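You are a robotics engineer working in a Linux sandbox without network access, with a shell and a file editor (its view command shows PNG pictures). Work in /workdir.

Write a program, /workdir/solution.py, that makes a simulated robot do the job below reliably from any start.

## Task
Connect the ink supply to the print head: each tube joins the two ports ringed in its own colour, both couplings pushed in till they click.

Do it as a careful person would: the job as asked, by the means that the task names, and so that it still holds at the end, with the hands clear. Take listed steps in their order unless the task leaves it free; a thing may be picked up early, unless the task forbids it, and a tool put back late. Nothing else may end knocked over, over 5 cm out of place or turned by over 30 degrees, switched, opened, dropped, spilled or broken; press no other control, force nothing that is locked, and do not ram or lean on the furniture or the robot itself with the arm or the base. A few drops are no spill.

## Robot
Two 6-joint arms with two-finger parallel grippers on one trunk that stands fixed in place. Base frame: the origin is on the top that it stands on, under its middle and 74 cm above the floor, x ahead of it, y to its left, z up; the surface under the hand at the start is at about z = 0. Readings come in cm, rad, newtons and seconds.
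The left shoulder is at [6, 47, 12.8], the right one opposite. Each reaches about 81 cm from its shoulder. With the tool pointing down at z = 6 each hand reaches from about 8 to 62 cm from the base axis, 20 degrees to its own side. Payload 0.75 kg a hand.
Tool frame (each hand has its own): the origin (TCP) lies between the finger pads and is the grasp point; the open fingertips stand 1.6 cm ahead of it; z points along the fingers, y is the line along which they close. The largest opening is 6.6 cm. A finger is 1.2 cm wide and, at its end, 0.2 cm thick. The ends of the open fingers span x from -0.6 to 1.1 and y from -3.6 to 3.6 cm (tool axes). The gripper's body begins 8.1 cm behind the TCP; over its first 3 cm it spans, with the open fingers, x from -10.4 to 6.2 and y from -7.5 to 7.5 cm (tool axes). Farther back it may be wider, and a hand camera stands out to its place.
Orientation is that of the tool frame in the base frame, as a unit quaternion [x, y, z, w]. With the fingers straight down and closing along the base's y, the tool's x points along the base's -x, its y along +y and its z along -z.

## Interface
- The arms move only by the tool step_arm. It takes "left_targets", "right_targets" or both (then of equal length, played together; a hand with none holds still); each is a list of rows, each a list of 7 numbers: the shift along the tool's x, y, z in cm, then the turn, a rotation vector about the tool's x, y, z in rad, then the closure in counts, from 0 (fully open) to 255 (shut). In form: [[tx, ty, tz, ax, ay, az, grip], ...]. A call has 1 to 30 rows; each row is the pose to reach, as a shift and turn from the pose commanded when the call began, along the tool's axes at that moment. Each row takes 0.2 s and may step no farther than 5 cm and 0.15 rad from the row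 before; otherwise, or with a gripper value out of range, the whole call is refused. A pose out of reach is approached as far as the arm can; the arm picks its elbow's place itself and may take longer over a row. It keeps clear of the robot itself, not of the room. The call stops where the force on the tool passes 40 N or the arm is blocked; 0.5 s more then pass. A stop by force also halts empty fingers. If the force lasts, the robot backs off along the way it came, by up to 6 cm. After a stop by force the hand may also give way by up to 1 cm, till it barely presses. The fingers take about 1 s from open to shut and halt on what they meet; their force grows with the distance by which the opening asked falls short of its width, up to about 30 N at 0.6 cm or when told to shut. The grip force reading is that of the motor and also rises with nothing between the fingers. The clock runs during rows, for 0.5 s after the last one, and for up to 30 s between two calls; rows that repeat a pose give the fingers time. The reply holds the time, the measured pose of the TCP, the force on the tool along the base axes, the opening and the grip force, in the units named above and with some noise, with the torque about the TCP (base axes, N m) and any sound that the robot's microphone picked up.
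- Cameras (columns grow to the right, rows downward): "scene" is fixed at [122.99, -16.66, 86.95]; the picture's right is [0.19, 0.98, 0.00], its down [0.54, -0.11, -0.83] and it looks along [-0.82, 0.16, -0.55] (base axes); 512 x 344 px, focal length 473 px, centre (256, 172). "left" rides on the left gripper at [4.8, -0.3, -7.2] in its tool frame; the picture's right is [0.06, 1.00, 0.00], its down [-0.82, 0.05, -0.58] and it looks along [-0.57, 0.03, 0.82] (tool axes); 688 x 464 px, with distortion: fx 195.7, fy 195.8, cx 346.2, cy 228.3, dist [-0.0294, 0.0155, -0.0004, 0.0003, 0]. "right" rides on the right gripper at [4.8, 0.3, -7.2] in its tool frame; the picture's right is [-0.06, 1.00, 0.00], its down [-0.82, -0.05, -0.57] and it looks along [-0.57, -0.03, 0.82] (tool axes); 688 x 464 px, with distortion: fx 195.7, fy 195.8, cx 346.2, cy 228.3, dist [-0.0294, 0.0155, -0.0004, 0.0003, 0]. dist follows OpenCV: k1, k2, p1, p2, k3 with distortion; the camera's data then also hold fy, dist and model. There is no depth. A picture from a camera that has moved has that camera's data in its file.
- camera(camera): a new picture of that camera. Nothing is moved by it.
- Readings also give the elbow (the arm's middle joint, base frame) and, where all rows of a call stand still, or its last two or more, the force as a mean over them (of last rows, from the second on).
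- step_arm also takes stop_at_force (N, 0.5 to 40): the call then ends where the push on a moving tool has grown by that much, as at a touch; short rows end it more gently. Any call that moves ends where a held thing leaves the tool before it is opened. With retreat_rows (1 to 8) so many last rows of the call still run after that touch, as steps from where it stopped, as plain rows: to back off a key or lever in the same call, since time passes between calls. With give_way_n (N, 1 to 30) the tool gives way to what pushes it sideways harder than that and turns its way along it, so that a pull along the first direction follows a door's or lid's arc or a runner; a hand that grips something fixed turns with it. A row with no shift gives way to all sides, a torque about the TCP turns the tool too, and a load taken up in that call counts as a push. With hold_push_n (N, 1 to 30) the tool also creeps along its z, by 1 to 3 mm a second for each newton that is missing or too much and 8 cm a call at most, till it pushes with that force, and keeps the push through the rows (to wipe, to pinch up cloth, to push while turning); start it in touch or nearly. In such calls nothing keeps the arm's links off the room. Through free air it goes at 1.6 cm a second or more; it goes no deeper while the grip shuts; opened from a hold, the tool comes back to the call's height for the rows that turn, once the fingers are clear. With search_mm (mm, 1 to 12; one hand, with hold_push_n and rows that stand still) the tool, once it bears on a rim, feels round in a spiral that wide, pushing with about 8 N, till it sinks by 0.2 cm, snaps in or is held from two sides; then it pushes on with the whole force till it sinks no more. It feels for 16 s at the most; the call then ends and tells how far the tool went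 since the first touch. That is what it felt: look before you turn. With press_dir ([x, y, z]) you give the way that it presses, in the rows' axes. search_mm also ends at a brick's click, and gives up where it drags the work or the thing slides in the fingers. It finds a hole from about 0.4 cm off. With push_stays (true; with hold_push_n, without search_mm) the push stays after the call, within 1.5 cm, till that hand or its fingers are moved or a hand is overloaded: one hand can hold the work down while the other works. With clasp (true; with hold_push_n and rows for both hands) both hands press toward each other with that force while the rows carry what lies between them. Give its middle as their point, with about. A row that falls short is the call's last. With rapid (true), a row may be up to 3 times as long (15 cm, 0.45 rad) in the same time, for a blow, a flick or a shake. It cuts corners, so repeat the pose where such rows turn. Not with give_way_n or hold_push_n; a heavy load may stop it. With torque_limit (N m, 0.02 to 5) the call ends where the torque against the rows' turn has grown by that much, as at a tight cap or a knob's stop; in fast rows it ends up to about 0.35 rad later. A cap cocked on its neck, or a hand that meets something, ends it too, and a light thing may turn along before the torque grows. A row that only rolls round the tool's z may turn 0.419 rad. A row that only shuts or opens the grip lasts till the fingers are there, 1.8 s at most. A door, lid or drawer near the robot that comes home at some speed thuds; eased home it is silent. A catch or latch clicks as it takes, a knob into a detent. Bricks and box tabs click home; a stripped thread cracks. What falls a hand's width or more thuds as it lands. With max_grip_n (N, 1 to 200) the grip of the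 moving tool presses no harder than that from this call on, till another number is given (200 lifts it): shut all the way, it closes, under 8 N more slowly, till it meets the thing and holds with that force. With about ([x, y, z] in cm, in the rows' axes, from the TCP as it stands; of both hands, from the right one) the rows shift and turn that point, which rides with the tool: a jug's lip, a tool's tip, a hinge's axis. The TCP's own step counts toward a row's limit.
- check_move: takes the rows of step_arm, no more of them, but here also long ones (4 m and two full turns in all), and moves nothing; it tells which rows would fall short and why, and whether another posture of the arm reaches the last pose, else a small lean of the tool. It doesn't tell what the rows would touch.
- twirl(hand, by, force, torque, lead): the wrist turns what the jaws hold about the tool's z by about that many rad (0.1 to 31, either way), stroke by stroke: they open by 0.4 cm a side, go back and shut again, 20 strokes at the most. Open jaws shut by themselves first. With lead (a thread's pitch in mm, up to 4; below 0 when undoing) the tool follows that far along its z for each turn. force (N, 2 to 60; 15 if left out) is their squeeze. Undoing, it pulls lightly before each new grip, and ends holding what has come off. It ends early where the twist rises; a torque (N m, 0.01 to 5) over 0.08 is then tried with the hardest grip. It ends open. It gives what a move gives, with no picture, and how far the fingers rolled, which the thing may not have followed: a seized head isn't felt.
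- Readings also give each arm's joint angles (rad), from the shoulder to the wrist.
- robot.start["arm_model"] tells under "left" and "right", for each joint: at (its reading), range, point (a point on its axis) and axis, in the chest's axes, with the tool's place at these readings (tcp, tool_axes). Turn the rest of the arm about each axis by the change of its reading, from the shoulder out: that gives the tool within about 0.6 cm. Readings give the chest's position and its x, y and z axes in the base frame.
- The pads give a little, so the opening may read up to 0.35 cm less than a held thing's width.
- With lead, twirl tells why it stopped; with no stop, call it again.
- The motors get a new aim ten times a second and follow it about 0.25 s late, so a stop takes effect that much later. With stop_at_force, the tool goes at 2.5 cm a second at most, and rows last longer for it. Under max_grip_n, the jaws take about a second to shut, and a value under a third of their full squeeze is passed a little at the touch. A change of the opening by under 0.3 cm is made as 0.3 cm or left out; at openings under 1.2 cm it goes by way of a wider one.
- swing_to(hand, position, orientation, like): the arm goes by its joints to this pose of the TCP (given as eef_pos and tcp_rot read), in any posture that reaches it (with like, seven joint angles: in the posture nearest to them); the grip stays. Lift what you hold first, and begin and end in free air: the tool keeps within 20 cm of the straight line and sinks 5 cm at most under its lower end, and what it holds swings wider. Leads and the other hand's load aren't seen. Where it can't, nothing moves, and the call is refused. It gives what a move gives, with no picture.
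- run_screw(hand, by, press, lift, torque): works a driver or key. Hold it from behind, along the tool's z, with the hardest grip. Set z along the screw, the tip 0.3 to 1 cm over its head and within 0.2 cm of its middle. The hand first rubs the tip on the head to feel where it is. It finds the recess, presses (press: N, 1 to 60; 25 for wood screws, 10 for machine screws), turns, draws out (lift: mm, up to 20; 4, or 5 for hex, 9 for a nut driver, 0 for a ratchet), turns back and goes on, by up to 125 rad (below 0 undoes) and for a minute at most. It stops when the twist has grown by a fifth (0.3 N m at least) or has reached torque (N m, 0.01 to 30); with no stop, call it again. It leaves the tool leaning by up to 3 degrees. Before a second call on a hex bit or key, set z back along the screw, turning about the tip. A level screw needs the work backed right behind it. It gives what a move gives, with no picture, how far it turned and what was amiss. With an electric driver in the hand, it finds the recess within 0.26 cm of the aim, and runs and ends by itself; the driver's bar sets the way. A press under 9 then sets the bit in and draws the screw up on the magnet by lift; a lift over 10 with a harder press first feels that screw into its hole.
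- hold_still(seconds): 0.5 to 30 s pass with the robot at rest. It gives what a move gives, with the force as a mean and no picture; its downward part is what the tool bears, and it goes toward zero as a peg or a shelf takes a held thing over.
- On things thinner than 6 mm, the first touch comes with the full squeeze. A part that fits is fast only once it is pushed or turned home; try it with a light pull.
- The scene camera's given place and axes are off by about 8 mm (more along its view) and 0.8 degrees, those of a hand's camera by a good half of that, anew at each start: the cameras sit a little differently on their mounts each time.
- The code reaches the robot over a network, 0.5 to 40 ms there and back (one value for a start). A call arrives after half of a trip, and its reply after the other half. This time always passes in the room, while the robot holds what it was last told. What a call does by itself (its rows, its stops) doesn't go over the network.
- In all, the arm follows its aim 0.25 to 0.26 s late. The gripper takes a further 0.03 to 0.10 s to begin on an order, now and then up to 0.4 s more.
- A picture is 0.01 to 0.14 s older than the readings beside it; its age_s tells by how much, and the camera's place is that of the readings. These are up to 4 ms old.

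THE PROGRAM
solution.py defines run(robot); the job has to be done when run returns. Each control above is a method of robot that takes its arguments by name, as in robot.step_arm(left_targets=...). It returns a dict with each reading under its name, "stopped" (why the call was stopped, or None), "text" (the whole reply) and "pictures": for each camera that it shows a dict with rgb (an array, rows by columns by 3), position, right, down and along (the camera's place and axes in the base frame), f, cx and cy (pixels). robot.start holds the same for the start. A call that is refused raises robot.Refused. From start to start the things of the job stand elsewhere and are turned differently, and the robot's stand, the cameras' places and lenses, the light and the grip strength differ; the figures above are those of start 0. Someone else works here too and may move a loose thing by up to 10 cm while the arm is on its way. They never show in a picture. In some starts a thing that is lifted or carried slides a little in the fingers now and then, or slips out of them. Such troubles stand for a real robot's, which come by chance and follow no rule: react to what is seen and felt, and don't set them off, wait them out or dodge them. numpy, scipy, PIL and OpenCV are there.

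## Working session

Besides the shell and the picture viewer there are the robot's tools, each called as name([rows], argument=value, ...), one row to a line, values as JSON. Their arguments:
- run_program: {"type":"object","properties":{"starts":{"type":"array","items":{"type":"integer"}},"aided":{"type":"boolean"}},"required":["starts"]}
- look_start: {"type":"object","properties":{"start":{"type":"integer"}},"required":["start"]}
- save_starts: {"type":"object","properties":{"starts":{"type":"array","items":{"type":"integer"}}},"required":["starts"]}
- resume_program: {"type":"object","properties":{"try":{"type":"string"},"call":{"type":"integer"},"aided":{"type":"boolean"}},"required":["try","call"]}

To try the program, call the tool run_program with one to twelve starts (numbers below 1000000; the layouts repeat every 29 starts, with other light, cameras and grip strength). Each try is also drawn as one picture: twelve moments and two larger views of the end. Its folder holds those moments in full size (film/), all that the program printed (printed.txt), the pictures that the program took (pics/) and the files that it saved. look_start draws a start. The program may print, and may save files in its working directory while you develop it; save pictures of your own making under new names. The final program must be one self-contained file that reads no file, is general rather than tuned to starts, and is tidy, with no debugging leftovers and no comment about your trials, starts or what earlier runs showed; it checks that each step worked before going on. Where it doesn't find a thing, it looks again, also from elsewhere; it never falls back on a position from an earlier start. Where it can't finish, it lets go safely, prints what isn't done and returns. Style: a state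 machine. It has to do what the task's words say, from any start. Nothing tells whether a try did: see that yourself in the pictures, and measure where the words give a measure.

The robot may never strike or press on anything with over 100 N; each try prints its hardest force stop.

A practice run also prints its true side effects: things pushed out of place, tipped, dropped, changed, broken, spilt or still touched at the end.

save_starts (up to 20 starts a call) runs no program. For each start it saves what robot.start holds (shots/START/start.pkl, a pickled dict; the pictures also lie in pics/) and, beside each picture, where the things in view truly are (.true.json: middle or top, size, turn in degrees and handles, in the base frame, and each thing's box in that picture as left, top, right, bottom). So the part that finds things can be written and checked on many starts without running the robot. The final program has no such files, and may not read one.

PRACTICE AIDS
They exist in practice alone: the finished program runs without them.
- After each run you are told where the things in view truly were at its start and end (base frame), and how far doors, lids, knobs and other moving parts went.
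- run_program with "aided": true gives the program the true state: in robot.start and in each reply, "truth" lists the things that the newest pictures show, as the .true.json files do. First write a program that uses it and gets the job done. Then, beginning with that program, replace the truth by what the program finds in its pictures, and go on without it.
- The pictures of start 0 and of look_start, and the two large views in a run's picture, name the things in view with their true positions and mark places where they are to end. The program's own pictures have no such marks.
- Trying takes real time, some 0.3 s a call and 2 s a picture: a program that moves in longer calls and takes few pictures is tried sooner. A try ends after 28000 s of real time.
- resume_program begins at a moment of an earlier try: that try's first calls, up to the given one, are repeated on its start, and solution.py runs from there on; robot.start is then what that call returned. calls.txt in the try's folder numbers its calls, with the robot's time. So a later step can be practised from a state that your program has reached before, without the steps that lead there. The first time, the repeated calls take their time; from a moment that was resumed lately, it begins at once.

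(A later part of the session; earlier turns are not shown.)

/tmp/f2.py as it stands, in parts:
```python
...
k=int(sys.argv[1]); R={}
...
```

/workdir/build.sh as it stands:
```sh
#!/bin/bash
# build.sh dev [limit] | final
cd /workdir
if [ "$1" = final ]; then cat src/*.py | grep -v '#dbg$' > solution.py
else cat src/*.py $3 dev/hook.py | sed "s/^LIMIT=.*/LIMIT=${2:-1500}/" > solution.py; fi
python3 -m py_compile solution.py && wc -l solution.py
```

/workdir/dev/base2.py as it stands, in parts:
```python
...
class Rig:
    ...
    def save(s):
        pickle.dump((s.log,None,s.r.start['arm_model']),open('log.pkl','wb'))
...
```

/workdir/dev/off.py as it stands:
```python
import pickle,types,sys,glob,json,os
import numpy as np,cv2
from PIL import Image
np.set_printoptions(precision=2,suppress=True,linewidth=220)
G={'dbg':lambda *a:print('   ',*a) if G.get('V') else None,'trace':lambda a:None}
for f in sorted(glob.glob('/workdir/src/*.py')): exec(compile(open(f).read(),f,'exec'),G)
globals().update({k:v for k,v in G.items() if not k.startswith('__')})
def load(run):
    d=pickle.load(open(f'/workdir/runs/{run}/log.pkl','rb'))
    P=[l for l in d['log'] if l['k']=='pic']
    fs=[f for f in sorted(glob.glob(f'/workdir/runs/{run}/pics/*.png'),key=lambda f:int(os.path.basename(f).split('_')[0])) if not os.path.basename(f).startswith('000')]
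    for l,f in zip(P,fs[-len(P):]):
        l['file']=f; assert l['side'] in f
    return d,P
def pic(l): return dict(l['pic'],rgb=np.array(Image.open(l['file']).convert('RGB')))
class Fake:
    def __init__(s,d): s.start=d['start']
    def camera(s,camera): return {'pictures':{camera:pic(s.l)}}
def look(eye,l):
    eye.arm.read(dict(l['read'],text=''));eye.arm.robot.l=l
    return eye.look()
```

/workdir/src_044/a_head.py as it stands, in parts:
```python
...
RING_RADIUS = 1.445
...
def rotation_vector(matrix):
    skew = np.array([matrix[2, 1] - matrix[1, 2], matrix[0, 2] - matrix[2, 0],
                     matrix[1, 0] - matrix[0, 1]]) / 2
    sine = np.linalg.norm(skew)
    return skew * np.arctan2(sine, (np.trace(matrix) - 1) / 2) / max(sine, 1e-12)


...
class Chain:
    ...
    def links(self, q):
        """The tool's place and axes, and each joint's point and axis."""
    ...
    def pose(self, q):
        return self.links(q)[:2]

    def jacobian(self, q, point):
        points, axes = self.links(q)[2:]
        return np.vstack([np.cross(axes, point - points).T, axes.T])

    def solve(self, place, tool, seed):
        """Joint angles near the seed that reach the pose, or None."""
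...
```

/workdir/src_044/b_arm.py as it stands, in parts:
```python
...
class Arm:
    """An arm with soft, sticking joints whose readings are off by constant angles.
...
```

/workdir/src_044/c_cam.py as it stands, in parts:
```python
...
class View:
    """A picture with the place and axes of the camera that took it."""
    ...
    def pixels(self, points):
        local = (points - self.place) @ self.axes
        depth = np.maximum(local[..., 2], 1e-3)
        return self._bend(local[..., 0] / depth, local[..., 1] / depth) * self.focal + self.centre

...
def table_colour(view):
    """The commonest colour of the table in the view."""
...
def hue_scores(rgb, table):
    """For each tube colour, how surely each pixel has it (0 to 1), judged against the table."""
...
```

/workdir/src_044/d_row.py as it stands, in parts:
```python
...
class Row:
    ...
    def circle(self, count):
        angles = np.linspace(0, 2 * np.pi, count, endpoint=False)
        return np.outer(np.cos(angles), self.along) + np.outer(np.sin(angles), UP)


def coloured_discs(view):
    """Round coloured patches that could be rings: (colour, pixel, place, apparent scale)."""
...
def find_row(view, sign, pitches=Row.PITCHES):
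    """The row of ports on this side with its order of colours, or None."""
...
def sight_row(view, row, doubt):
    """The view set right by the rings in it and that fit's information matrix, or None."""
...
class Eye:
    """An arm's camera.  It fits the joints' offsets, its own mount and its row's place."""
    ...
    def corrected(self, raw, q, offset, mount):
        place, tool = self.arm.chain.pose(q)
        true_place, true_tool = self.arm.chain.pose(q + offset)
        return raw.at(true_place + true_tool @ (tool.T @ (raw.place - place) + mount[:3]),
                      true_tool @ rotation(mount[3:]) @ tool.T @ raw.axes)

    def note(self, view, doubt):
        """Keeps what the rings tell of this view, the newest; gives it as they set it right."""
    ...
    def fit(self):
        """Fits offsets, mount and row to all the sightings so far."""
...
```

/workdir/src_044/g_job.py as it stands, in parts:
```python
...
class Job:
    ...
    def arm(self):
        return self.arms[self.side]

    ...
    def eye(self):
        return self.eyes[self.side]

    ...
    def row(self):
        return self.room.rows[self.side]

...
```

View /workdir/v/m.png

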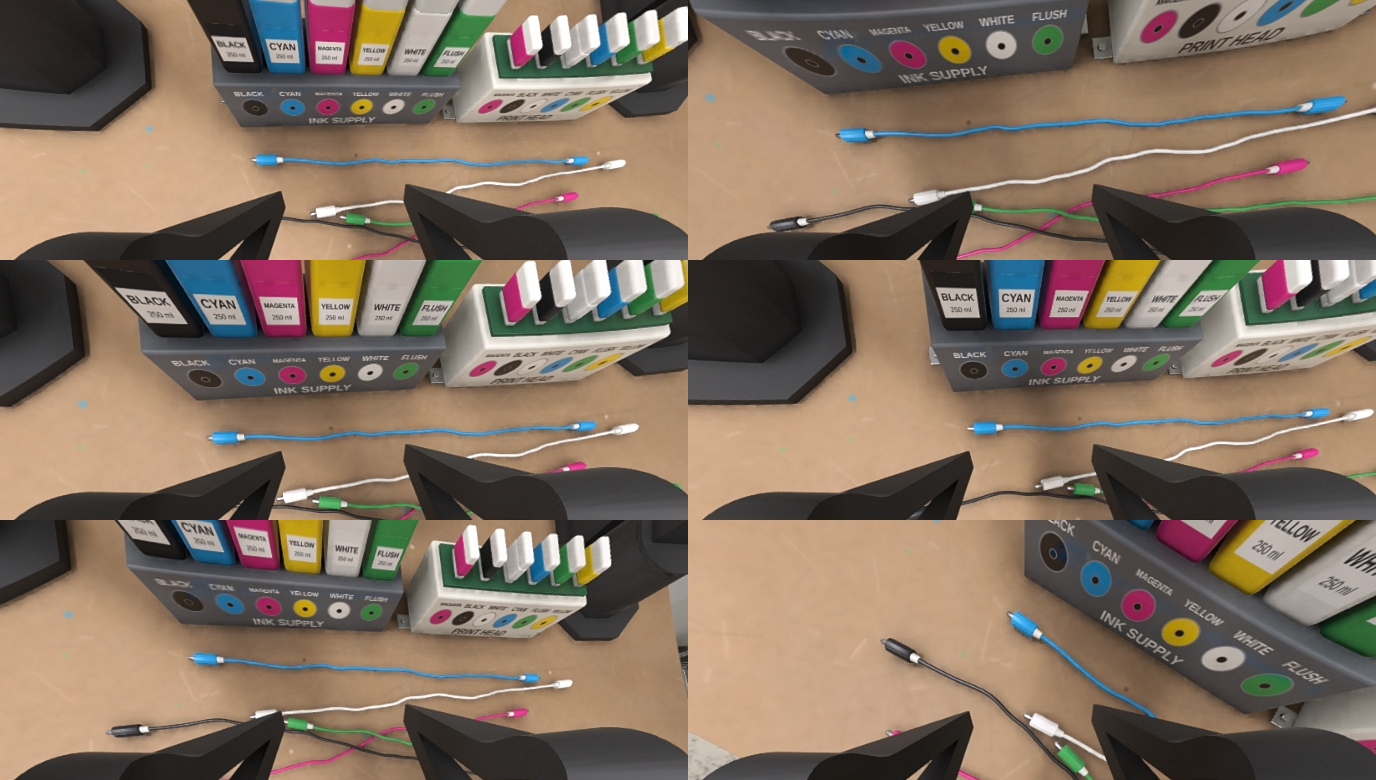

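```bash
cd /workdir && cat > /tmp/a.py <<'EOF'
import sys; sys.path.insert(0,'/workdir/dev')
from off import *
G['V']=1
def jv(f):
    d=json.load(open(f[:-4]+'.json')); d['rgb']=np.array(Image.open(f).convert('RGB')); return View(d)
if __name__=='__main__':
  for f in sorted(glob.glob('runs/044_start7026/pics/0[45]*_right.png')):
    v=jv(f); t=table_colour(v)
    print(f[-13:],v.place,t,[(d[0],d[1].round(),round(d[3],2)) for d in coloured_discs(v)])
    r=find_row(v,-1); print(r and (r.pitch,r.colours,r.place))
  v=jv('runs/044_start7026/pics/042_right.png'); s=hue_scores(cv2.GaussianBlur(v.image,(0,0),0.6),table_colour(v))
  Image.fromarray((np.dstack([s['pink'],s['green'],s['blue']])[40:180,180:680]*255).astype(np.uint8)).resize((1000,280)).save('v/m.png')
  t=table_colour(v)
  for p in ((95,310),(107,284),(107,318),(107,420),(160,265),(160,400)):
    l=np.log((v.image[p]+12)/(t+12)); print(p,v.image[p],l[0]-l[1],l[2]-l[1])
EOF
python3 /tmp/a.py
```

```text
042_right.png [ 32.96 -15.45  25.33] [179.32 146.62 114.3 ] [('blue', array([292., 107.]), np.float64(0.9)), ('pink', array([328., 107.]), np.float64(0.84)), ('yellow', array([296., 309.]), np.float64(1.01)), ('yellow', array([361., 106.]), np.float64(0.77)), ('green', array([423., 106.]), np.float64(0.73))]
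    row [1.85, 0.23] 19.310495882519557 4.5 ['black', 'blue', 'pink', 'yellow', 'white', 'green']
(4.5, ['black', 'blue', 'pink', 'yellow', 'white', 'green'], array([ 19.61, -16.51,   0.  ]))
044_right.png [32.18 -2.38 18.47] [158.98 130.47 102.28] [('blue', array([171.,  58.]), np.float64(0.93)), ('pink', array([220.,  54.]), np.float64(0.86)), ('yellow', array([266.,  49.]), np.float64(0.79)), ('green', array([359.,  40.]), np.float64(0.71))]
    row [1.47, 0.43] 35.712993518091174 4.5 ['black', 'blue', 'pink', 'yellow', 'white', 'green']
(4.5, ['black', 'blue', 'pink', 'yellow', 'white', 'green'], array([ 19.19, -13.4 ,   0.  ]))
047_right.png [ 30.05 -11.59  22.2 ] [172.5  140.73 109.6 ] [('blue', array([225., 177.]), np.float64(1.45)), ('blue', array([250., 116.]), np.float64(0.92)), ('pink', array([292., 115.]), np.float64(0.85)), ('yellow', array([262., 351.]), np.float64(1.02)), ('yellow', array([332., 113.]), np.float64(0.79)), ('green', array([405., 111.]), np.float64(0.71))]
    row [1.62, 0.19] 19.941483693009783 4.5 ['black', 'blue', 'pink', 'yellow', 'white', 'green']
(4.5, ['black', 'blue', 'pink', 'yellow', 'white', 'green'], array([ 19.27, -15.4 ,   0.  ]))
049_right.png [ 30.06 -20.59  22.51] [175.77 143.55 112.93] [('blue', array([297., 167.]), np.float64(0.91)), ('blue', array([327., 108.]), np.float64(0.84)), ('pink', array([290., 307.]), np.float64(0.97)), ('pink', array([365., 106.]), np.float64(0.75)), ('yellow', array([339., 332.]), np.float64(0.82)), ('yellow', array([401., 105.]), np.float64(0.71))]
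None
050_right.png [ 30.06 -20.59  22.5 ] [174.51 142.56 111.97] [('blue', array([297., 167.]), np.float64(0.91)), ('blue', array([327., 108.]), np.float64(0.84)), ('pink', array([290., 307.]), np.float64(0.94)), ('pink', array([365., 106.]), np.float64(0.76)), ('yellow', array([339., 332.]), np.float64(0.82)), ('yellow', array([401., 105.]), np.float64(0.7))]
None
052_right.png [35.31 -7.75 25.2 ] [168.49 137.41 106.6 ] [('blue', array([205., 139.]), np.float64(1.17)), ('blue', array([229.,  83.]), np.float64(0.93)), ('pink', array([440.,  96.]), np.float64(0.67)), ('pink', array([268.,  86.]), np.float64(0.87)), ('yellow', array([304.,  88.]), np.float64(0.82)), ('green', array([371.,  92.]), np.float64(0.77))]
    row [1.83, 0.31] 18.58520086938041 4.5 ['black', 'blue', 'pink', 'yellow', 'white', 'green']
(4.5, ['black', 'blue', 'pink', 'yellow', 'white', 'green'], array([ 19.95, -14.33,   0.  ]))
055_right.png [ 32.96 -13.8   18.38] [189.  155.  124.2] [('blue', array([335., 104.]), np.float64(1.03)), ('blue', array([408.,  58.]), np.float64(0.89)), ('pink', array([450.,  85.]), np.float64(0.82)), ('yellow', array([492., 112.]), np.float64(0.75)), ('green', array([578., 165.]), np.float64(0.68))]
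    row [1.44, 0.26] 15.1478874629716 4.5 ['black', 'blue', 'pink', 'yellow', 'white', 'green']
(4.5, ['black', 'blue', 'pink', 'yellow', 'white', 'green'], array([ 20.54, -14.97,   0.  ]))
057_right.png [ 29.99 -19.22  17.02] [167.94 137.18 108.66] [('blue', array([315., 151.]), np.float64(0.92)), ('blue', array([365.,  77.]), np.float64(0.82)), ('pink', array([418.,  81.]), np.float64(0.75)), ('yellow', array([326., 377.]), np.float64(0.8)), ('yellow', array([469.,  85.]), np.float64(0.69))]
None
(95, 310) [79. 76. 75.] -0.15394503 0.21641734
(107, 284) [ 39. 118. 164.] -1.1231766 0.53079563
(107, 318) [148.  47.  89.] 0.8101686 0.76542914
(107, 420) [ 73. 120.  68.] -0.62761843 -0.27292928
(160, 265) [ 63. 174. 241.] -1.0957263 0.53548896
(160, 400) [ 94. 152. 191.] -0.6238951 0.44118556
```

View /workdir/v/m.png

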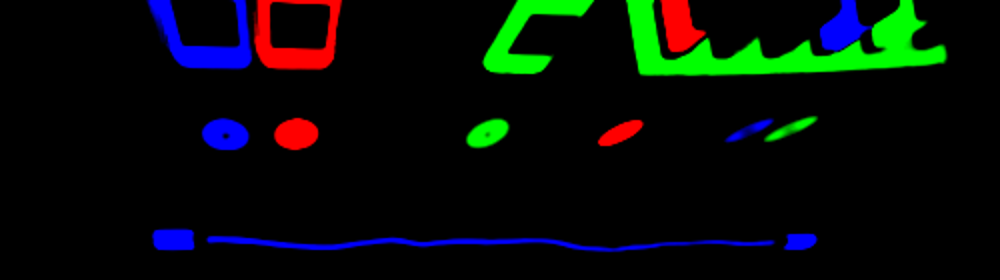

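```bash
cd /workdir && ./build.sh dev 100
```

```text
1827 solution.py
```

run_program(starts=[7026], aided=true)

```text
start 7026: the program ran to its end; ended at 62 s after 48 calls; force stops 0; side effects: none; picture: runs/045_start7026/film.png
truly, at the start (base frame, cm): yellow ink tube middle [41.9, 5.9, 0.3]; yellow coupling middle [41.6, -20.4, 0.7], turned 180.0 degrees; yellow coupling middle [42.1, 32.1, 0.7], turned 0.0 degrees; black ink tube middle [33.9, -5.7, 0.4]; black coupling middle [30.4, -31.4, 0.7], turned -176.0 degrees; black coupling middle [40.6, 19.6, 0.7], turned -11.0 degrees; green ink tube middle [33.8, 14.6, 0.4]; green coupling middle [30.5, -11.3, 0.7], turned 165.0 degrees; green coupling middle [35.2, 40.8, 0.7], turned -3.0 degrees; pink ink tube middle [33.7, 0.3, 0.3]; pink coupling middle [37.7, -25.6, 0.7], turned 2.0 degrees; pink coupling middle [30.2, 26.2, 0.7], turned -175.0 degrees; white ink tube middle [27.1, 10.8, 0.3]; white coupling middle [29.1, -15.4, 0.7], turned -4.0 degrees; white coupling middle [25.1, 37.0, 0.7], turned 4.0 degrees; blue ink tube middle [22.6, 3.6, 0.3]
truly, at the end (base frame, cm): yellow ink tube middle [41.9, 5.9, 0.3]; yellow coupling middle [41.6, -20.4, 0.7], turned 180.0 degrees; yellow coupling middle [42.1, 32.1, 0.7], turned 0.0 degrees; black ink tube middle [33.9, -5.7, 0.4]; black coupling middle [30.4, -31.4, 0.7], turned -176.0 degrees; black coupling middle [40.6, 19.6, 0.7], turned -11.0 degrees; green ink tube middle [33.8, 14.6, 0.4]; green coupling middle [30.5, -11.3, 0.7], turned 165.0 degrees; green coupling middle [35.2, 40.8, 0.7], turned -3.0 degrees; pink ink tube middle [33.7, 0.3, 0.3]; pink coupling middle [37.7, -25.6, 0.7], turned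 2.0 degrees; pink coupling middle [30.2, 26.2, 0.7], turned -175.0 degrees; white ink tube middle [27.1, 10.8, 0.3]; white coupling middle [29.1, -15.4, 0.7], turned -138.0 degrees; white coupling middle [25.1, 37.0, 0.7], turned 4.0 degrees; blue ink tube middle [22.6, 3.6, 0.3]
The ports on the right were not found.
Not done: the blue tube is not connected on the left.
Not done: the pink tube is not connected on the left.
Not done: the yellow tube is not connected on the left.
Not done: the green tube is not connected on the left.
Not done: the white tube is not connected on the left.
Not done: the black tube is not connected on the left.
Not done: the blue tube is not connected on the right.
Not done: the pink tube is not connected on the right.
Not done: the yellow tube is not connected on the right.
Not done: the green tube is not connected on the right.
Not done: the white tube is not connected on the right.
Not done: the black tube is not connected on the right.
calls 48 sim 62.1 real 87 cpu 2
```

```bash
cd /workdir && cut -c1-200 runs/045_start7026/notes.txt | grep -v "^$" | tail -22; cat > /tmp/b.py <<'EOF'
import sys; sys.path.insert(0,'/workdir/dev')
from off import *
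d,P=load('045_start7026')
R=[l for l in P if l['side']=='right']
rob=Fake(d); arm=Arm(rob,'right'); eye=Eye(arm)
v=look(eye,R[0]); eye.row=find_row(v,-1); print(eye.row.place)
for l in R:
    v=look(eye,l); s=eye.note(v,1.0)
    if s is None: print('none'); continue
    print('step',s.place-v.place,np.degrees(rotation_vector(s.axes@v.axes.T)))
    eye.fit(); print(len(eye.sightings),round(eye.misfit,2),np.degrees(arm.offset),eye.mount,eye.row.place,np.degrees(eye.row.place[2]))
EOF
python3 /tmp/b.py; grep -h "calib [0-9]* \[" runs/0[23]*/notes.txt | cut -c1-200 | tail -8
```

```text
[19 23] calib 9 0.82
[19 23] calib 9 [-0.07  0.13 -0.13  1.71  0.68 -2.64] [-0.    0.33 -0.3 ] [15.56 19.79 -0.  ] 0.82
[19 23] STATE feel_table left None
[23 27] table {'left': np.float64(46.2358624326769)}
[26 34] touch [ 0.06  0.06 -0.06] stopped in row 7 (left hand): the force on the tool changed by as much [-2.9, 4.9, -0.6]
[30 39] touch [-0.05  0.01 -0.04] stopped in row 7 (left hand): the force on the tool changed by as much [0.5, -1.4, 1.7]
[32 44] STATE find_ports right None
[34 47] row [1.81, 0.23] 19.15 4.50 ['black', 'blue', 'pink', 'yellow', 'white', 'green']
[34 47] STATE calibrate right None
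[36 49] calib 2 4.29
[36 49] STATE find_ports right None
[38 51] row [1.57, 0.25] 38.22 3.80 ['black', 'blue', 'pink', 'yellow', 'white', 'green']
[38 51] STATE find_ports right None
[40 53] STATE find_ports right None
[40 53] NO WAY [ 38. -16.  22.] None
[41 53] STATE find_ports right None
[43 56] row [1.89, 0.37] 37.09 3.80 ['black', 'blue', 'pink', 'yellow', 'white', 'green']
[43 56] STATE calibrate right None
[43 56] NO WAY [37.16 -3.75 14.  ] None
[47 60] calib 2 5.86
[47 60] STATE find_ports right None
[47 60] STATE finish right None
[ 19.64 -16.54   0.  ]
step [ 4.45 -6.28  2.56] [11.09  4.3  -3.69]
1 0.1 [-1.03 -1.16 -0.68 10.51 -0.68 -1.84] [ 0.05 -0.02 -0.11 -0.    0.   -0.  ] [ 14.69 -10.62   0.05] 2.801807552917185
step [-0.02  0.1   1.89] [ 4.26 -2.53 -1.33]
2 4.29 [-0.77 -4.85  2.86  9.31 -2.75 -3.17] [-0.14 -0.46 -0.07 -0.    0.   -0.  ] [ 14.59 -11.44   0.05] 3.100770631136186
step [ 0.72  0.26 -0.66] [-1.    2.47 -0.23]
3 3.85 [-0.56 -5.49  4.19 10.26 -2.95 -1.81] [-0.41 -0.79  0.07 -0.01  0.    0.  ] [ 13.93 -11.47   0.04] 2.1173952116634416
step [ 0.59  0.11 -0.08] [-0.19  1.51  0.06]
4 3.79 [-0.56 -4.91  3.79 10.52 -2.3  -1.72] [-0.47 -0.8  -0.   -0.01  0.    0.  ] [ 13.76 -11.55   0.04] 2.2234031985713436
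step [ 0.29 -0.   -0.05] [-0.07  0.76  0.05]
5 3.61 [-0.61 -4.74  3.69 10.5  -2.02 -1.88] [-0.47 -0.76 -0.02 -0.01  0.    0.  ] [ 13.7  -11.6    0.04] 2.413896825869704
step [-0.48 -0.28 -0.59] [ 0.05  0.07 -0.81]
6 3.62 [-0.59 -3.33  1.87  9.97 -1.81 -1.74] [-0.28 -0.66 -0.15 -0.02  0.01  0.  ] [ 14.26 -11.17   0.04] 2.4692189843306367
step [-0.88 -0.02 -0.3 ] [-0.02 -0.14 -0.05]
7 3.88 [-0.58 -2.25  0.75  9.99 -1.9  -1.57] [-0.42  0.26 -0.41 -0.01  0.01 -0.  ] [14.98 -9.95  0.04] 2.410190700347654
step [0.03 0.07 0.04] [-0.13  0.24  0.28]
8 3.65 [-0.61 -2.1   0.73  9.92 -1.93 -1.7 ] [-0.34  0.27 -0.5  -0.01  0.01 -0.  ] [15.01 -9.99  0.04] 2.4317077363383306
[19 23] calib 9 [ 0.   -0.17  0.71  0.7  -0.03  0.1 ] [-0.02  0.25  0.18] [15.49 14.94  0.  ] 0.85
[50 66] calib 9 [ 0.08  0.11 -0.35 -2.1  -1.65 -0.58] [-0.46 -0.09  0.56] [ 17.04 -16.74  -0.01] 0.78
[19 23] calib 9 [-0.09  0.16  0.61  1.56 -0.17  2.18] [-0.14  0.14  0.01] [15.46 14.89 -0.01] 0.74
[50 66] calib 9 [-0.04 -0.4   0.33  0.51  2.21 -2.39] [ 0.26 -0.14  0.04] [ 15.13 -16.36   0.  ] 0.83
[29 33] calib 9 [ 0.05  0.52  0.09 -0.87  1.49  0.  ] [ 0.37 -0.12  0.29] [15.51 15.13  0.  ] 0.61
[60 75] calib 9 [ 0.15  0.03 -0.07 -3.43  1.06  0.26] [ 0.07 -0.07 -0.22] [ 16.14 -16.97  -0.01] 0.88
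[19 23] calib 9 [-0.23 -0.03  0.48  3.85 -0.44 -1.28] [ 0.22  0.41 -0.61] [15.38 14.54 -0.02] 0.71
[50 65] calib 9 [-0.14 -0.23 -0.37  1.6  -0.11  2.32] [-0.01 -0.51 -0.22] [ 16.05 -16.34   0.01] 0.74
```

```bash
cd /workdir && cat > /tmp/b.py <<'EOF'
import sys; sys.path.insert(0,'/workdir/dev')
from off import *
d,P=load('045_start7026')
R=[l for l in P if l['side']=='right']
rob=Fake(d); arm=Arm(rob,'right'); eye=Eye(arm)
v=look(eye,R[0]); eye.row=find_row(v,-1); print(eye.row.place)
for it in range(5):
  eye.sightings=[]
  for l in R:
    v=look(eye,l); s=eye.note(v,1.0)
    if s is None: print('none'); continue
    if it in (1,4): print('step',s.place-v.place,np.degrees(rotation_vector(s.axes@v.axes.T)),np.degrees(arm.q))
    if it==0: eye.fit()
  eye.fit(); eye.fit(); print(len(eye.sightings),round(eye.misfit,2),np.degrees(arm.offset),eye.mount[:3],np.degrees(eye.mount[3:]),eye.row.place,np.degrees(eye.row.place[2]))
print({k:v for k,v in R[0]['pic'].items() if k!='rgb'})
print({k:v for k,v in P[0]['pic'].items() if k in('f','fy','cx','cy','dist')})
EOF
python3 /tmp/b.py; cat src/b_arm.py | sed -n 1,75p
```

```text
[ 19.64 -16.54   0.  ]
8 3.65 [-0.61 -2.1   0.73  9.92 -1.93 -1.7 ] [-0.34  0.27 -0.5 ] [-0.83  0.6  -0.05] [15.01 -9.99  0.04] 2.4299464480485544
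step [ 0.22  0.01 -0.1 ] [-0.08  0.44  0.07] [ 39.07  28.81  67.11  22.53 111.5   42.34]
step [0.13 0.07 1.73] [ 3.56 -2.37 -0.89] [ 51.37  58.37  23.1   20.16 122.96  63.22]
step [ 0.19  0.04 -0.06] [-0.15  0.51 -0.02] [ 44.68  30.41  70.67  24.43 104.49  45.52]
step [ 0.14 -0.   -0.1 ] [-0.03  0.5   0.09] [ 36.32  18.45  88.82  20.23 100.84  34.98]
step [ 0.16 -0.01 -0.12] [-0.01  0.55  0.06] [ 36.32  18.45  88.82  20.23 100.84  34.98]
step [ 0.03 -0.1  -0.11] [ 0.11  0.14 -0.54] [ 43.84  48.77  31.38  27.94 122.19  54.08]
step [-0.07 -0.02 -0.04] [ 0.04 -0.12 -0.13] [ 48.51  43.75  56.04   1.85 120.65  12.19]
step [0.03 0.04 0.02] [-0.09  0.19  0.21] [ 40.98  28.18  86.11  13.22 102.32  30.  ]
8 3.66 [-0.61 -2.09  0.74  9.93 -1.95 -1.72] [-0.35  0.27 -0.51] [-0.82  0.63 -0.05] [15.02 -9.99  0.04] 2.457569918626263
8 3.66 [-0.61 -2.08  0.74  9.93 -1.95 -1.72] [-0.34  0.27 -0.51] [-0.82  0.63 -0.05] [15.02 -9.99  0.04] 2.4561720199010257
8 3.66 [-0.61 -2.08  0.74  9.93 -1.95 -1.72] [-0.34  0.27 -0.51] [-0.82  0.63 -0.05] [15.02 -9.99  0.04] 2.4569348682508094
step [ 0.22  0.02 -0.09] [-0.09  0.42  0.09] [ 39.07  28.81  67.11  22.53 111.5   42.34]
step [0.12 0.07 1.74] [ 3.55 -2.4  -0.87] [ 51.37  58.37  23.1   20.16 122.96  63.22]
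step [ 0.18  0.05 -0.05] [-0.16  0.48 -0.  ] [ 44.68  30.41  70.67  24.43 104.49  45.52]
step [ 0.13  0.01 -0.09] [-0.04  0.47  0.1 ] [ 36.32  18.45  88.82  20.23 100.84  34.98]
step [ 0.15 -0.   -0.11] [-0.01  0.52  0.07] [ 36.32  18.45  88.82  20.23 100.84  34.98]
step [ 0.02 -0.09 -0.1 ] [ 0.1   0.11 -0.52] [ 43.84  48.77  31.38  27.94 122.19  54.08]
step [-0.08 -0.02 -0.03] [ 0.04 -0.14 -0.11] [ 48.51  43.75  56.04   1.85 120.65  12.19]
step [0.03 0.05 0.03] [-0.1   0.17  0.23] [ 40.98  28.18  86.11  13.22 102.32  30.  ]
8 3.66 [-0.61 -2.08  0.74  9.93 -1.95 -1.72] [-0.34  0.27 -0.51] [-0.82  0.63 -0.05] [15.02 -9.99  0.04] 2.4566610919330394
{'position': array([ 33.12, -15.51,  25.35]), 'right': array([ 0.05,  1.  , -0.04]), 'down': array([ 1.  , -0.05, -0.  ]), 'along': array([-0.  , -0.04, -1.  ]), 'f': 195.7, 'cx': 346.2, 'cy': 228.3, 'fy': 195.8, 'dist': array([-0.03,  0.02, -0.  ,  0.  ,  0.  ]), 'model': 'radial', 'age_s': 0.045}
{'f': 195.7, 'cx': 346.2, 'cy': 228.3, 'fy': 195.8, 'dist': array([-0.03,  0.02, -0.  ,  0.  ,  0.  ])}


# ---------------------------------------------------------------- one arm

class Arm:
    """An arm with soft, sticking joints whose readings are off by constant angles.

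    q holds the joint readings, q + offset the true angles and aim the commanded ones.
    A joint that moves trails its aim by sag + direction * slack; both are learnt.
    """

    STIFFNESS = np.array([50.0, 190.0, 160.0, 70.0, 55.0, 12.0])

    def __init__(self, robot, side):
        self.robot, self.side, self.sign = robot, side, SIDES[side]
        self.chain = Chain(robot.start['arm_model'][side], robot.start['chest position'])
        self.offset = np.zeros(6)
        self.floor = 0.0
        self.grip = 0
        self.clicked = False
        self.trail = np.array([[0, -4, 2, 0, 0, 0], [2.5, 12, 8.5, 4.5, 5.5, 3.5]]).T * 1e-3
        self.trail_cov = np.array([np.diag([4e-3, 0.3 * s]) ** 2 for s in self.trail[:, 1]])
        self.read(robot.start)
        self.aim = self.q.copy()

    def read(self, reply):
        self.reply = reply
        self.clicked |= 'snap' in reply['text']
        angles = np.array(self.reading('joint angles'))[self.chain.joints]
        solved = self.chain.solve(np.array(self.reading('eef_pos')),
                                  quaternion_matrix(self.reading('tcp_rot')), angles)
        self.q = angles if solved is None else solved

    def reading(self, name):
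        return self.reply[f'{self.side}_{name}']

    def pose(self):
        return self.chain.pose(self.q + self.offset)

    def posture(self, place, tool, seed=None):
        """Joint readings, within the limits, at which the tool truly has this pose."""
        if seed is None:
            seed = self.chain.rest.copy()
            wrist = place - 20 * tool[:, 2] - self.chain.points[0]
            rest_wrist = self.chain.points[4] - self.chain.points[0]
            seed[0] -= wrapped(np.arctan2(wrist[1], wrist[0])
                               - np.arctan2(rest_wrist[1], rest_wrist[0]))
            turn = self.chain.pose(seed)[1].T @ tool
            seed[5] += np.arctan2(turn[1, 0] - turn[0, 1], turn[0, 0] + turn[1, 1])
        q = self.chain.solve(np.asarray(place, float), tool, seed + self.offset)
        if q is None:
            return None
        q = q - self.offset
        q[5] = wrapped(q[5])
        margin = np.array([0.05, 0.05, 0.2, 0.05, 0.03, 0.05])
        low, high = self.chain.limits.T
        return q if np.all((q > low + margin) & (q < high - margin)) and q[4] > 0.15 else None

    def send(self, aims, **options):
        """Plays the aims as rows; returns why the arm was stopped, if it was."""
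        rows = []
        for aim in aims:
            before = rows[-1] if rows else self.aim
            (p0, r0), (p1, r1) = self.chain.pose(before), self.chain.pose(aim)
            count = int(max(np.linalg.norm(p1 - p0) / 4.4, np.abs(aim - before).max() / 0.2,
                            np.linalg.norm(rotation_vector(r0.T @ r1)) / 0.135)) + 1
            rows += [before + (aim - before) * (k + 1) / count for k in range(count)]
        for first in range(0, len(rows), 30):
            place, tool = self.chain.pose(self.aim)
            batch = rows[first:first + 30]
            targets = [[*map(float, tool.T @ (p - place)), *map(float, rotation_vector(tool.T @ r)),
                        self.grip] for p, r in map(self.chain.pose, batch)]
            self.read(self.robot.step_arm(**{f'{self.side}_targets': targets}, **options))
            reset = self.reply['stopped'] or 'now the measured one' in self.reply['text']
            self.aim = self.q.copy() if reset else batch[-1]
```

```bash
cd /workdir && sed -n 75,156p src/b_arm.py; cat > /tmp/b2.py <<'EOF'
import sys; sys.path.insert(0,'/workdir/dev')
from off import *
d,P=load('045_start7026')
L=[l for l in d['log'] if l.get('n',0) in (33,34,35,36,37,38)]
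for l in L:
    print(l['k'],l.get('n'),[k for k in l])
    r=l.get('read')
    if r: print({k:v for k,v in r.items() if k.startswith('right') and ('joint' in k or 'eef' in k or 'force' in k) or k=='time'})
    if 'text' in l: print(l['text'][:300])
    if 'pic' in l: print(l['pic'].get('age_s'),l['pic']['position'])
EOF
python3 /tmp/b2.py | cut -c1-400
```

```text
            self.aim = self.q.copy() if reset else batch[-1]
            trace(self)  #dbg
            if self.reply['stopped']:
                return self.reply['stopped']
        return None

    def lead(self, start, goal, otherwise):
        """By how much each aim has to lead for its joint to get from start to goal."""
        way = goal - start
        moving = self.trail[:, 0] + np.sign(way) * self.trail[:, 1]
        return np.where(np.abs(way) > 1.2e-3, moving, otherwise)

    def learn(self, moved, last_way):
        for j in range(6):
            self.trail_cov[j, 0, 0] += (3e-4 + 4e-3 * np.abs(moved).max()) ** 2
            if abs(moved[j]) > 2.5e-3 and abs(last_way[j]) > 2.5e-3:
                row = np.array([1.0, np.sign(last_way[j])])
                spread = self.trail_cov[j] @ row
                gain = spread / (row @ spread + 1.5e-3 ** 2)
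                surprise = self.aim[j] - self.q[j] - row @ self.trail[j]
                self.trail[j] += gain * np.clip(surprise, -0.01, 0.01)
                self.trail_cov[j] -= np.outer(gain, spread)

    def follow(self, postures, free=True, **options):
        """Goes through the postures and comes to rest in the last one, in spite of friction."""
        start, goal = self.q.copy(), postures[-1]
        before = postures[-2] if len(postures) > 1 else start
        lead = self.lead(before, goal, self.aim - start if len(postures) == 1 else self.trail[:, 0])
        ease = goal + (before - goal) * min(0.25, 0.015 / max(np.abs(goal - before).max(), 1e-9))
        aims = [q + self.trail[:, 0] for q in postures[:-2]] + [before + lead, ease + lead, goal + lead]
        stopped = self.send(aims, **options)
        if free and not stopped:
            self.learn(self.q - start, goal - before)
        return stopped

    def route(self, poses):
        """Postures that take the TCP on straight lines through the poses, or None."""
        postures = [self.q]
        for place, tool in poses:
            start = postures[-1]
            goal = self.posture(place, tool)
            if goal is None:
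                return None
            origin, turn = self.chain.pose(start + self.offset)
            count = int(max(np.linalg.norm(place - origin) / 4.0, np.abs(goal - start).max() / 0.11,
                            np.linalg.norm(rotation_vector(turn.T @ tool)) / 0.11)) + 1
            for k in range(1, count):
                between = start + (goal - start) * k / count
                q = self.posture(origin + (place - origin) * k / count,
                                 self.chain.pose(between + self.offset)[1], between)
                if q is not None:
                    postures.append(q)
            postures.append(goal)
        return postures[1:]

    def go(self, *poses, **options):
        """Moves through the poses (place, tool axes); tells whether it got to the end."""
        postures = self.route([(np.asarray(p, float), r) for p, r in poses])
        return postures is not None and not self.follow(postures, **options)

    def want_opening(self, opening):
        """The fingers go to this opening along with the next move."""
        self.grip = float(np.interp(opening, [0, 2.24, 3.8, OPEN], [255, 170, 110, 0]))

    def set_opening(self, opening):
        self.want_opening(opening)
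        self.send([self.aim])

    def ease_off(self):
        """The aim at which the arm stays where it is without pressing."""
        return self.q + self.trail[:, 0]

    def pressing(self, q, point, force, heading=None):
        """The aim at which the arm, standing at q, bears on the point with this force.

        It also overcomes the joints' friction along the heading, or else along the force.
        """
        heading = force if heading is None else heading
        jacobian = self.chain.jacobian(q + self.offset, point)
        way = np.linalg.solve(jacobian, np.r_[heading / np.linalg.norm(heading), 0, 0, 0])
        return (q + self.trail[:, 0] + self.trail[:, 1] * np.clip(way / 0.004, -1, 1)
                + jacobian[:3].T @ force / 100 / self.STIFFNESS)
pic 34 ['k', 'n', 'side', 'pic', 'truth', 'read', 'file']
{'time': 46.8, 'right_eef_pos': [32.93, -15.95, 16.79], 'right_contact_force': [-10.9, -8.7, -3.3], 'right_grip_force': 0.1, 'right_joint angles': [0.682, 0.504, 0.0, 1.171, 0.394, 1.946, 0.738], "right joints allow a turn about the tool's z of": [2.269, -3.665]}
0.045 [ 33.12 -15.51  25.35]
pic 36 ['k', 'n', 'side', 'pic', 'truth', 'read', 'file']
{'time': 49.0, 'right_eef_pos': [32.66, -4.38, 10.73], 'right_contact_force': [9.1, 10.9, 1.0], 'right_grip_force': 0.2, 'right_joint angles': [0.897, 1.021, 0.0, 0.4, 0.354, 2.147, 1.105], "right joints allow a turn about the tool's z of": [1.92, -4.014]}
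0.04 [31.98 -2.42 19.03]
pic 38 ['k', 'n', 'side', 'pic', 'truth', 'read', 'file']
{'time': 51.4, 'right_eef_pos': [29.87, -12.13, 13.56], 'right_contact_force': [8.1, 8.6, -1.5], 'right_grip_force': 0.0, 'right_joint angles': [0.78, 0.532, 0.0, 1.232, 0.428, 1.824, 0.794], "right joints allow a turn about the tool's z of": [2.269, -3.84]}
0.049 [ 30.07 -11.72  22.12]
```

```bash
cd /workdir && cat > /tmp/b.py <<'EOF'
import sys; sys.path.insert(0,'/workdir/dev')
from off import *
d,P=load('045_start7026')
R=[l for l in P if l['side']=='right']
rob=Fake(d); arm=Arm(rob,'right'); eye=Eye(arm)
print(arm.chain.limits)
v=look(eye,R[0]); eye.row=find_row(v,-1)
for it in range(3):
  eye.sightings=[]
  for l in R[:1]+R[2:]:
    v=look(eye,l); s=eye.note(v,1.0)
    if it==2: print('step',s.place-v.place,np.degrees(rotation_vector(s.axes@v.axes.T)))
    if it==0: eye.fit(); print(round(eye.misfit,2),end=' ')
  eye.fit(); print(len(eye.sightings),round(eye.misfit,2),np.degrees(arm.offset),eye.mount[:3],np.degrees(eye.mount[3:]),eye.row.place,np.degrees(eye.row.place[2]))
v=look(eye,R[1]); s=sight_row(v,eye.row,1.0)[0]
print('step',s.place-v.place,np.degrees(rotation_vector(s.axes@v.axes.T)))
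pl,tool,pts,axes=arm.chain.links(arm.q+arm.offset); print(axes); print(arm.chain.jacobian(arm.q+arm.offset,v.place)[:3].T*0.075)
im=cv2.resize(v.image.astype(np.uint8),None,fx=2,fy=2,interpolation=cv2.INTER_CUBIC)
pts=eye.row.ports[:,None]+RING_RADIUS*eye.row.circle(24)
for w,c in((v,(255,0,0)),(s,(0,255,255))):
    for p in w.pixels(pts).reshape(-1,2): cv2.circle(im,tuple((p*2+.5).astype(int)),1,c,-1)
    for t in R[1]['truth']:
        if 'coupling' in t['name']: cv2.circle(im,tuple((w.pixels(np.array(t['middle']))*2).astype(int)),4,c,-1)
Image.fromarray(im[:600]).save('v/m.png')
EOF
python3 /tmp/b.py
```

```text
[[-3.05  3.05]
 [-1.82  1.22]
 [ 0.03  3.11]
 [-3.05  3.05]
 [-1.83  2.2 ]
 [-3.05  3.05]]
0.1 0.25 0.38 0.38 0.58 0.61 0.6 7 0.6 [-0.64 -1.57  0.59 10.07 -2.07 -1.89] [-0.14  0.3  -0.68] [-0.62  0.57 -0.05] [15.01 -9.98  0.04] 2.564878718910785
7 0.59 [-0.65 -1.58  0.6  10.07 -2.09 -1.93] [-0.15  0.3  -0.69] [-0.61  0.6  -0.05] [15.03 -9.99  0.05] 2.599475832506953
step [ 0.14 -0.01 -0.05] [-0.01  0.22  0.07]
step [0.1 0.  0. ] [-0.04  0.29 -0.01]
step [ 0.07 -0.02 -0.08] [0.05 0.29 0.1 ]
step [ 0.1  -0.03 -0.1 ] [0.08 0.34 0.08]
step [-0.06 -0.1   0.  ] [ 0.19 -0.09 -0.57]
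step [-0.11 -0.01  0.06] [ 0.12 -0.34 -0.18]
step [-0.01  0.01  0.06] [-0.01 -0.04  0.22]
7 0.59 [-0.65 -1.58  0.6  10.07 -2.09 -1.93] [-0.15  0.3  -0.69] [-0.6   0.6  -0.05] [15.03 -9.99  0.05] 2.5975387521046596
step [0.09 0.02 1.87] [ 3.71 -2.63 -0.95]
[[ 0.    0.    1.  ]
 [-0.77  0.63  0.  ]
 [-0.77  0.63 -0.  ]
 [ 0.62  0.76  0.17]
 [-0.72  0.48  0.5 ]
 [-0.58 -0.02 -0.82]]
[[-3.39  1.94  0.  ]
 [ 0.43  0.53 -3.86]
 [-0.11 -0.14 -1.73]
 [-0.42  0.21  0.64]
 [-0.28 -0.8   0.37]
 [ 0.04  0.35 -0.04]]Traceback (most recent call last):
  File "/tmp/b.py", line 23, in <module>
    if 'coupling' in t['name']: cv2.circle(im,tuple((w.pixels(np.array(t['middle']))*2).astype(int)),4,c,-1)
                                                                       ~^^^^^^^^^^
KeyError: 'middle'
```

View /workdir/v/m.png

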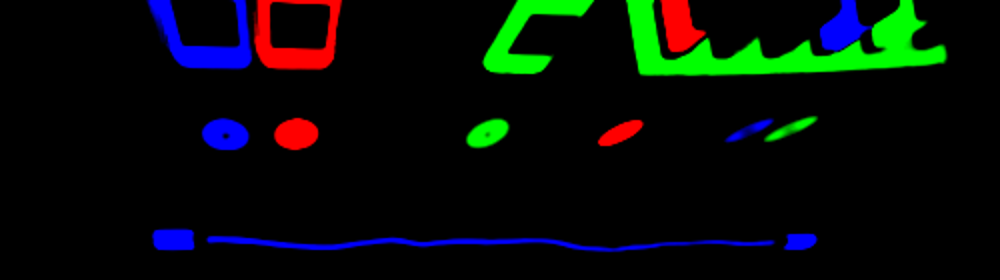

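```bash
cd /workdir && sed -n 1,60p dev/hook.py | cut -c1-220; cat > /tmp/b2.py <<'EOF'
import sys; sys.path.insert(0,'/workdir/dev')
from off import *
np.set_printoptions(precision=3)
d,P=load('045_start7026')
i=[k for k,l in enumerate(d['log']) if l['k']=='pic' and l['n']==36][0]
for l in d['log'][i-4:i+2]:
    if l['k']!='pic': print({k:(v if k not in('rows','kw','args') else '..') for k,v in l.items() if k not in('read','truth')})
EOF
python3 /tmp/b2.py | cut -c1-700
```

```text
# ---- dev hook
import pickle as _pk, time as _t
np.set_printoptions(precision=2, suppress=True, linewidth=220)
class _Stop(BaseException): pass
LIMIT=1500
LOG=[]; NOTE=[]
def trace(arm):
    r=arm.reply
    LOG.append(dict(k='step',side=arm.side,q=arm.q.copy(),aim=arm.aim.copy(),read={k:v for k,v in r.items() if k not in('pictures','truth','text')},text=[l for l in r['text'].split('\n') if not l.startswith(('left','righ
def dbg(*a):
    NOTE.append('[%d %.0f] '%(_P.n,_P.t)+' '.join(('%.2f'%x if isinstance(x,(float,np.floating)) else str(x)) for x in a))
def truth_of(col,near,T=None):
    T=T or _P.truth
    if not T: return ''
    k=[np.array(k) for t in T if t['name']==col+' ink tube' for k in t['corners']]
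    if not k: return ''
    k=min(k,key=lambda k:np.linalg.norm(k-near))
    c=[t for t in T if t['name']==col+' coupling' and np.linalg.norm(np.array(t['centre'])-k)<3]
    return 'T %s %s %s'%(c[0]['centre'] if c else '',c[0]['tilt'] if c else '',k)
def truth_now(job): return truth_of(job.colour,job.port)
class _P:
    n=0;t=0;truth=None
    def __init__(s,r): s.r=r; s.start=r.start; s.Refused=r.Refused; s.last=r.start
    def __getattr__(s,name):
        def f(**kw):
            _P.n+=1
            if _P.t>LIMIT: raise _Stop()
            o=getattr(s.r,name)(**kw)
            if name=='camera':
                p=o['pictures'][kw['camera']]
                _P.truth=o.get('truth')
                LOG.append(dict(k='pic',n=_P.n,side=kw['camera'],pic={k:v for k,v in p.items() if k!='rgb'},truth=o.get('truth'),read={k:v for k,v in s.last.items() if k not in('pictures','truth','text')}))
            elif 'time' in o: s.last=o;_P.t=o['time'];_P.truth=o.get('truth') or _P.truth
            return o
        return f
_run=run
def run(robot):
    t0=_t.time();c0=_t.process_time()
    try: _run(_P(robot))
    except _Stop: pass
    finally:
        _pk.dump(dict(log=LOG,start={k:v for k,v in robot.start.items() if k!='pictures'}),open('log.pkl','wb'))
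        open('notes.txt','w').write('\n'.join(NOTE)+'\n')
        print('calls',_P.n,'sim',_P.t,'real %.0f cpu %.0f'%(_t.time()-t0,_t.process_time()-c0))
{'k': 'step', 'side': 'left', 'q': array([ 0.09 , -0.167,  1.819,  0.005,  1.818,  0.138]), 'aim': array([ 0.096, -0.179,  1.808, -0.004,  1.825,  0.152]), 'text': []}
{'k': 'step', 'side': 'right', 'q': array([0.682, 0.503, 1.171, 0.393, 1.946, 0.739]), 'aim': array([0.69 , 0.509, 1.159, 0.398, 1.959, 0.746]), 'text': []}
{'k': 'step', 'side': 'right', 'q': array([0.896, 1.019, 0.403, 0.352, 2.146, 1.103]), 'aim': array([0.903, 0.983, 0.444, 0.356, 2.121, 1.106]), 'text': []}
{'k': 'step', 'side': 'right', 'q': array([0.78 , 0.531, 1.233, 0.426, 1.824, 0.794]), 'aim': array([0.781, 0.512, 1.229, 0.434, 1.823, 0.794]), 'text': []}
```

```bash
cd /workdir && sed -i "s/t\['middle'\]/t['centre']/" /tmp/b.py && python3 /tmp/b.py >/dev/null; ls runs/045_start7026/pics | tail -20 | tr '\n' ' '; cat runs/044_start7026/pics/044_right.json | tr -d ' \n' | cut -c1-500
```

```text
025_left.json 025_left.png 028_left.json 028_left.png 042_right.json 042_right.png 044_right.json 044_right.png 047_right.json 047_right.png 049_right.json 049_right.png 050_right.json 050_right.png 052_right.json 052_right.png 055_right.json 055_right.png 057_right.json 057_right.png {"position":[32.18,-2.38,18.47],"right":[0.0891,0.9718,-0.2182],"down":[0.9918,-0.0664,0.1095],"along":[0.0919,-0.2261,-0.9697],"f":195.7,"cx":346.2,"cy":228.3,"fy":195.8,"dist":[-0.0294,0.0155,-0.0004,0.0003,0],"model":"radial","age_s":0.037}
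```

View /workdir/v/m.png

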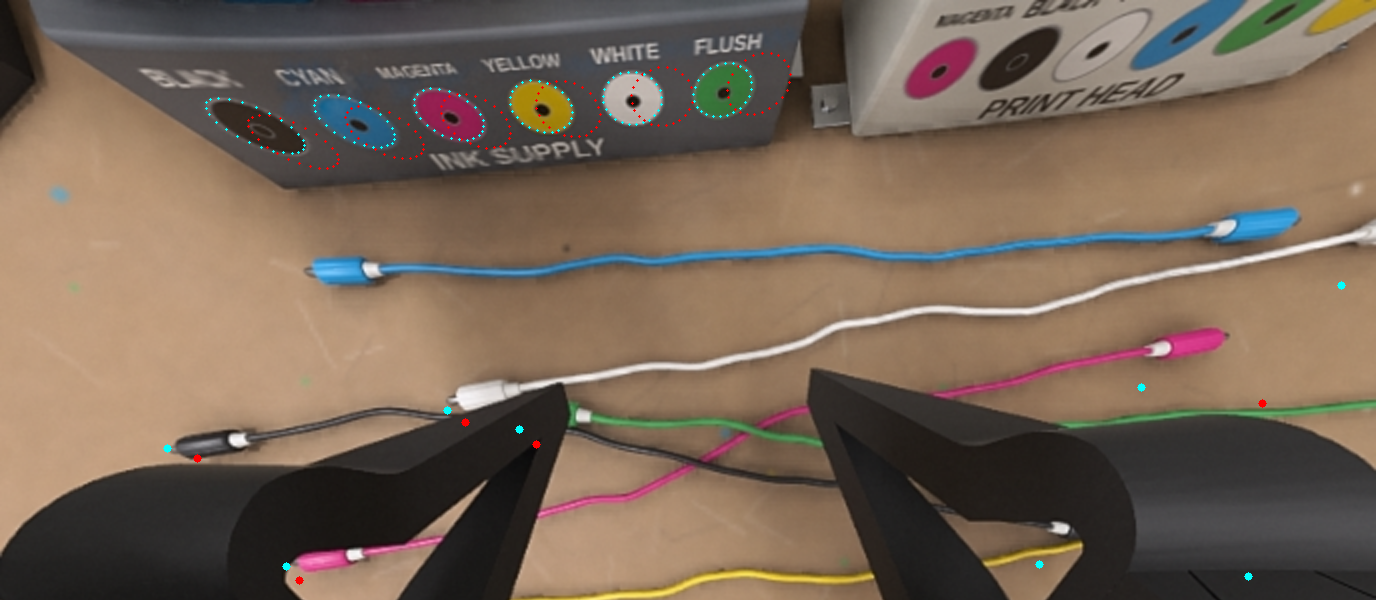

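```bash
cd /workdir && cat >> /tmp/b.py <<'EOF'
from a import jv
G['V']=0
print('045',v.place,s.place,np.degrees(rotation_vector(s.axes@v.axes.T)))
raw0=View(pic(R[1])); p,t=arm.chain.pose(arm.q); mp=t.T@(raw0.place-p); ma=t.T@raw0.axes
for n in ('042','044','047','052','055','057'):
    raw=jv(f'runs/044_start7026/pics/{n}_right.png'); t=raw.axes@ma.T; q=arm.chain.solve(raw.place-t@mp,t,arm.q)
    w=eye.corrected(raw,q,arm.offset,eye.mount); s2=sight_row(w,eye.row,1.0)[0]
    print('044',n,q,w.place,s2.place,np.degrees(rotation_vector(s2.axes@w.axes.T)))
look(eye,R[1]); print(arm.chain.links(arm.q+arm.offset)[2])
EOF
cd /workdir && PYTHONPATH=/tmp python3 /tmp/b.py | tail -13; sed -n 1,60p src/f_room.py
```

```text
# ---------------------------------------------------------------- keeping clear

def finger_ends(opening):
    return mirrored([[-0.6, opening / 2 + 0.1, 1.6], [0.85, opening / 2 + 0.1, 1.6]])


def hand_hull(opening):
    """Points on the outside of the fingers and of the gripper's body, in the tool frame."""
    fingers = [[side * (0.7 + 1.9 * t), opening / 2 + 0.25 + 2.5 * t, 1.6 - 6.3 * t]
               for side in (-1, 1) for t in np.linspace(0, 1, 5)]
    rail = [[x, y, z] for x in (-2.5, 2.5) for y in (0, 2.5, 5, 7.5) for z in (-8, -10.3)]
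    mounts = [[6.2, 1.2, -8.1], [6.2, 1.2, -9.6], [-7, 2.5, -12], [-11.4, 0, -10.3],
              [-11.4, 2.5, -10.3], [-12.6, 2.5, -12.8], [-9, 2.5, -14.6]]
    wrist = [[x, 4, z] for x in (-4, 4) for z in (-16, -23)]
    return mirrored(fingers), mirrored(rail + mounts + wrist)


class Room:
    """The boxes, the arms' feet and the couplings that are home."""

    FOOT_RADIUS = 12.0
    BOX_HEIGHT, TALL_HEIGHT, SET_BACK = 7.6, 20.0, 0.8

    def __init__(self, arms):
        self.feet = [arm.chain.points[0, :2] for arm in arms]
        self.rows = {}
        self.home = set()

    def hides(self, points, eye):
        hidden = np.zeros(points.shape[:-1], bool)
        for row in self.rows.values():
            hidden |= row.hides(points, eye)
        for foot in self.feet:
            hidden |= apart(points, foot) < self.FOOT_RADIUS + 0.5
        return hidden

    def under_tubes(self, poses, side, margin=0.0, coming=()):
        """Which poses lie in front of the ports where connected tubes, and the coming ones, hang."""
        row, sign = self.rows[side], SIDES[side]
        colours = [colour for s, colour in self.home if s == side] + list(coming)
        outermost = max((sign * row.port(colour)[1] for colour in colours), default=-np.inf)
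        beyond = np.maximum(poses[..., 0] - row.middle[0] - 12.5, sign * poses[..., 1] - outermost - 3.5)
        return beyond < margin

    def gap(self, points, side, feet=True):
        """Distance of the nearest point from anything hard but the table."""
        gaps = []
        for owner, row in self.rows.items():
            out, along, _ = row.local(points).T
            doubt = 0.0 if owner == side else 1.2
            beyond = np.abs(along + 1.5 * SIDES[owner]) - row.half_length - 1.5
            for depth, top in ((0, self.BOX_HEIGHT), (self.SET_BACK, self.TALL_HEIGHT)):
                clear = np.column_stack([out + depth, beyond, points[:, 2] - top])
                gaps.append(np.linalg.norm(clear.clip(0), axis=1) + clear.max(1).clip(max=0) - doubt)
            for colour in (colour for s, colour in self.home if s == owner):
                nearest = row.port(colour) + np.outer(out.clip(0, 4.0), row.out)
                gaps.append(np.linalg.norm(points - nearest, axis=1) - BODY_RADIUS - doubt)
        for foot in self.feet * feet:Traceback (most recent call last):
  File "/tmp/b.py", line 2, in <module>
    from off import *
  File "/workdir/dev/off.py", line 2, in <module>
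    import numpy as np,cv2
ModuleNotFoundError: No module named 'cv2'
```

```bash
cd /workdir && python3 /tmp/b.py | tail -13
```

```text
045 [31.88 -1.74 21.89] [31.97 -1.72 23.77] [ 3.71 -2.63 -0.95]
044 042 [0.69 0.5  1.17 0.39 1.95 0.74] [ 32.91 -14.48  27.83] [ 33.04 -14.55  27.78] [ 0.04  0.19 -0.04]
044 044 [0.89 1.03 0.4  0.35 2.14 1.11] [32.1  -1.68 21.34] [32.14 -1.63 23.31] [ 3.78 -2.86 -1.1 ]
044 047 [0.78 0.53 1.23 0.42 1.82 0.8 ] [ 30.06 -10.5   24.88] [ 30.12 -10.5   24.91] [-0.04  0.2   0.02]
044 052 [0.76 0.85 0.55 0.49 2.13 0.94] [35.26 -7.33 28.07] [35.26 -7.44 28.23] [ 0.5  -0.35 -0.61]
044 055 [0.85 0.76 0.98 0.03 2.1  0.22] [ 32.55 -12.61  19.83] [ 32.42 -12.65  19.98] [ 0.14 -0.48 -0.23]
044 057 [0.71 0.49 1.5  0.23 1.79 0.52] [ 29.92 -17.59  18.92] [ 29.92 -17.55  19.  ] [-0.03 -0.08  0.21]
[[  6.   -46.99   7.99]
 [  6.   -46.99  12.79]
 [ 23.95 -25.04  24.23]
 [ 36.45  -9.77  27.55]
 [ 42.69  -2.12  29.19]
 [ 36.64  -2.37  20.64]]
```

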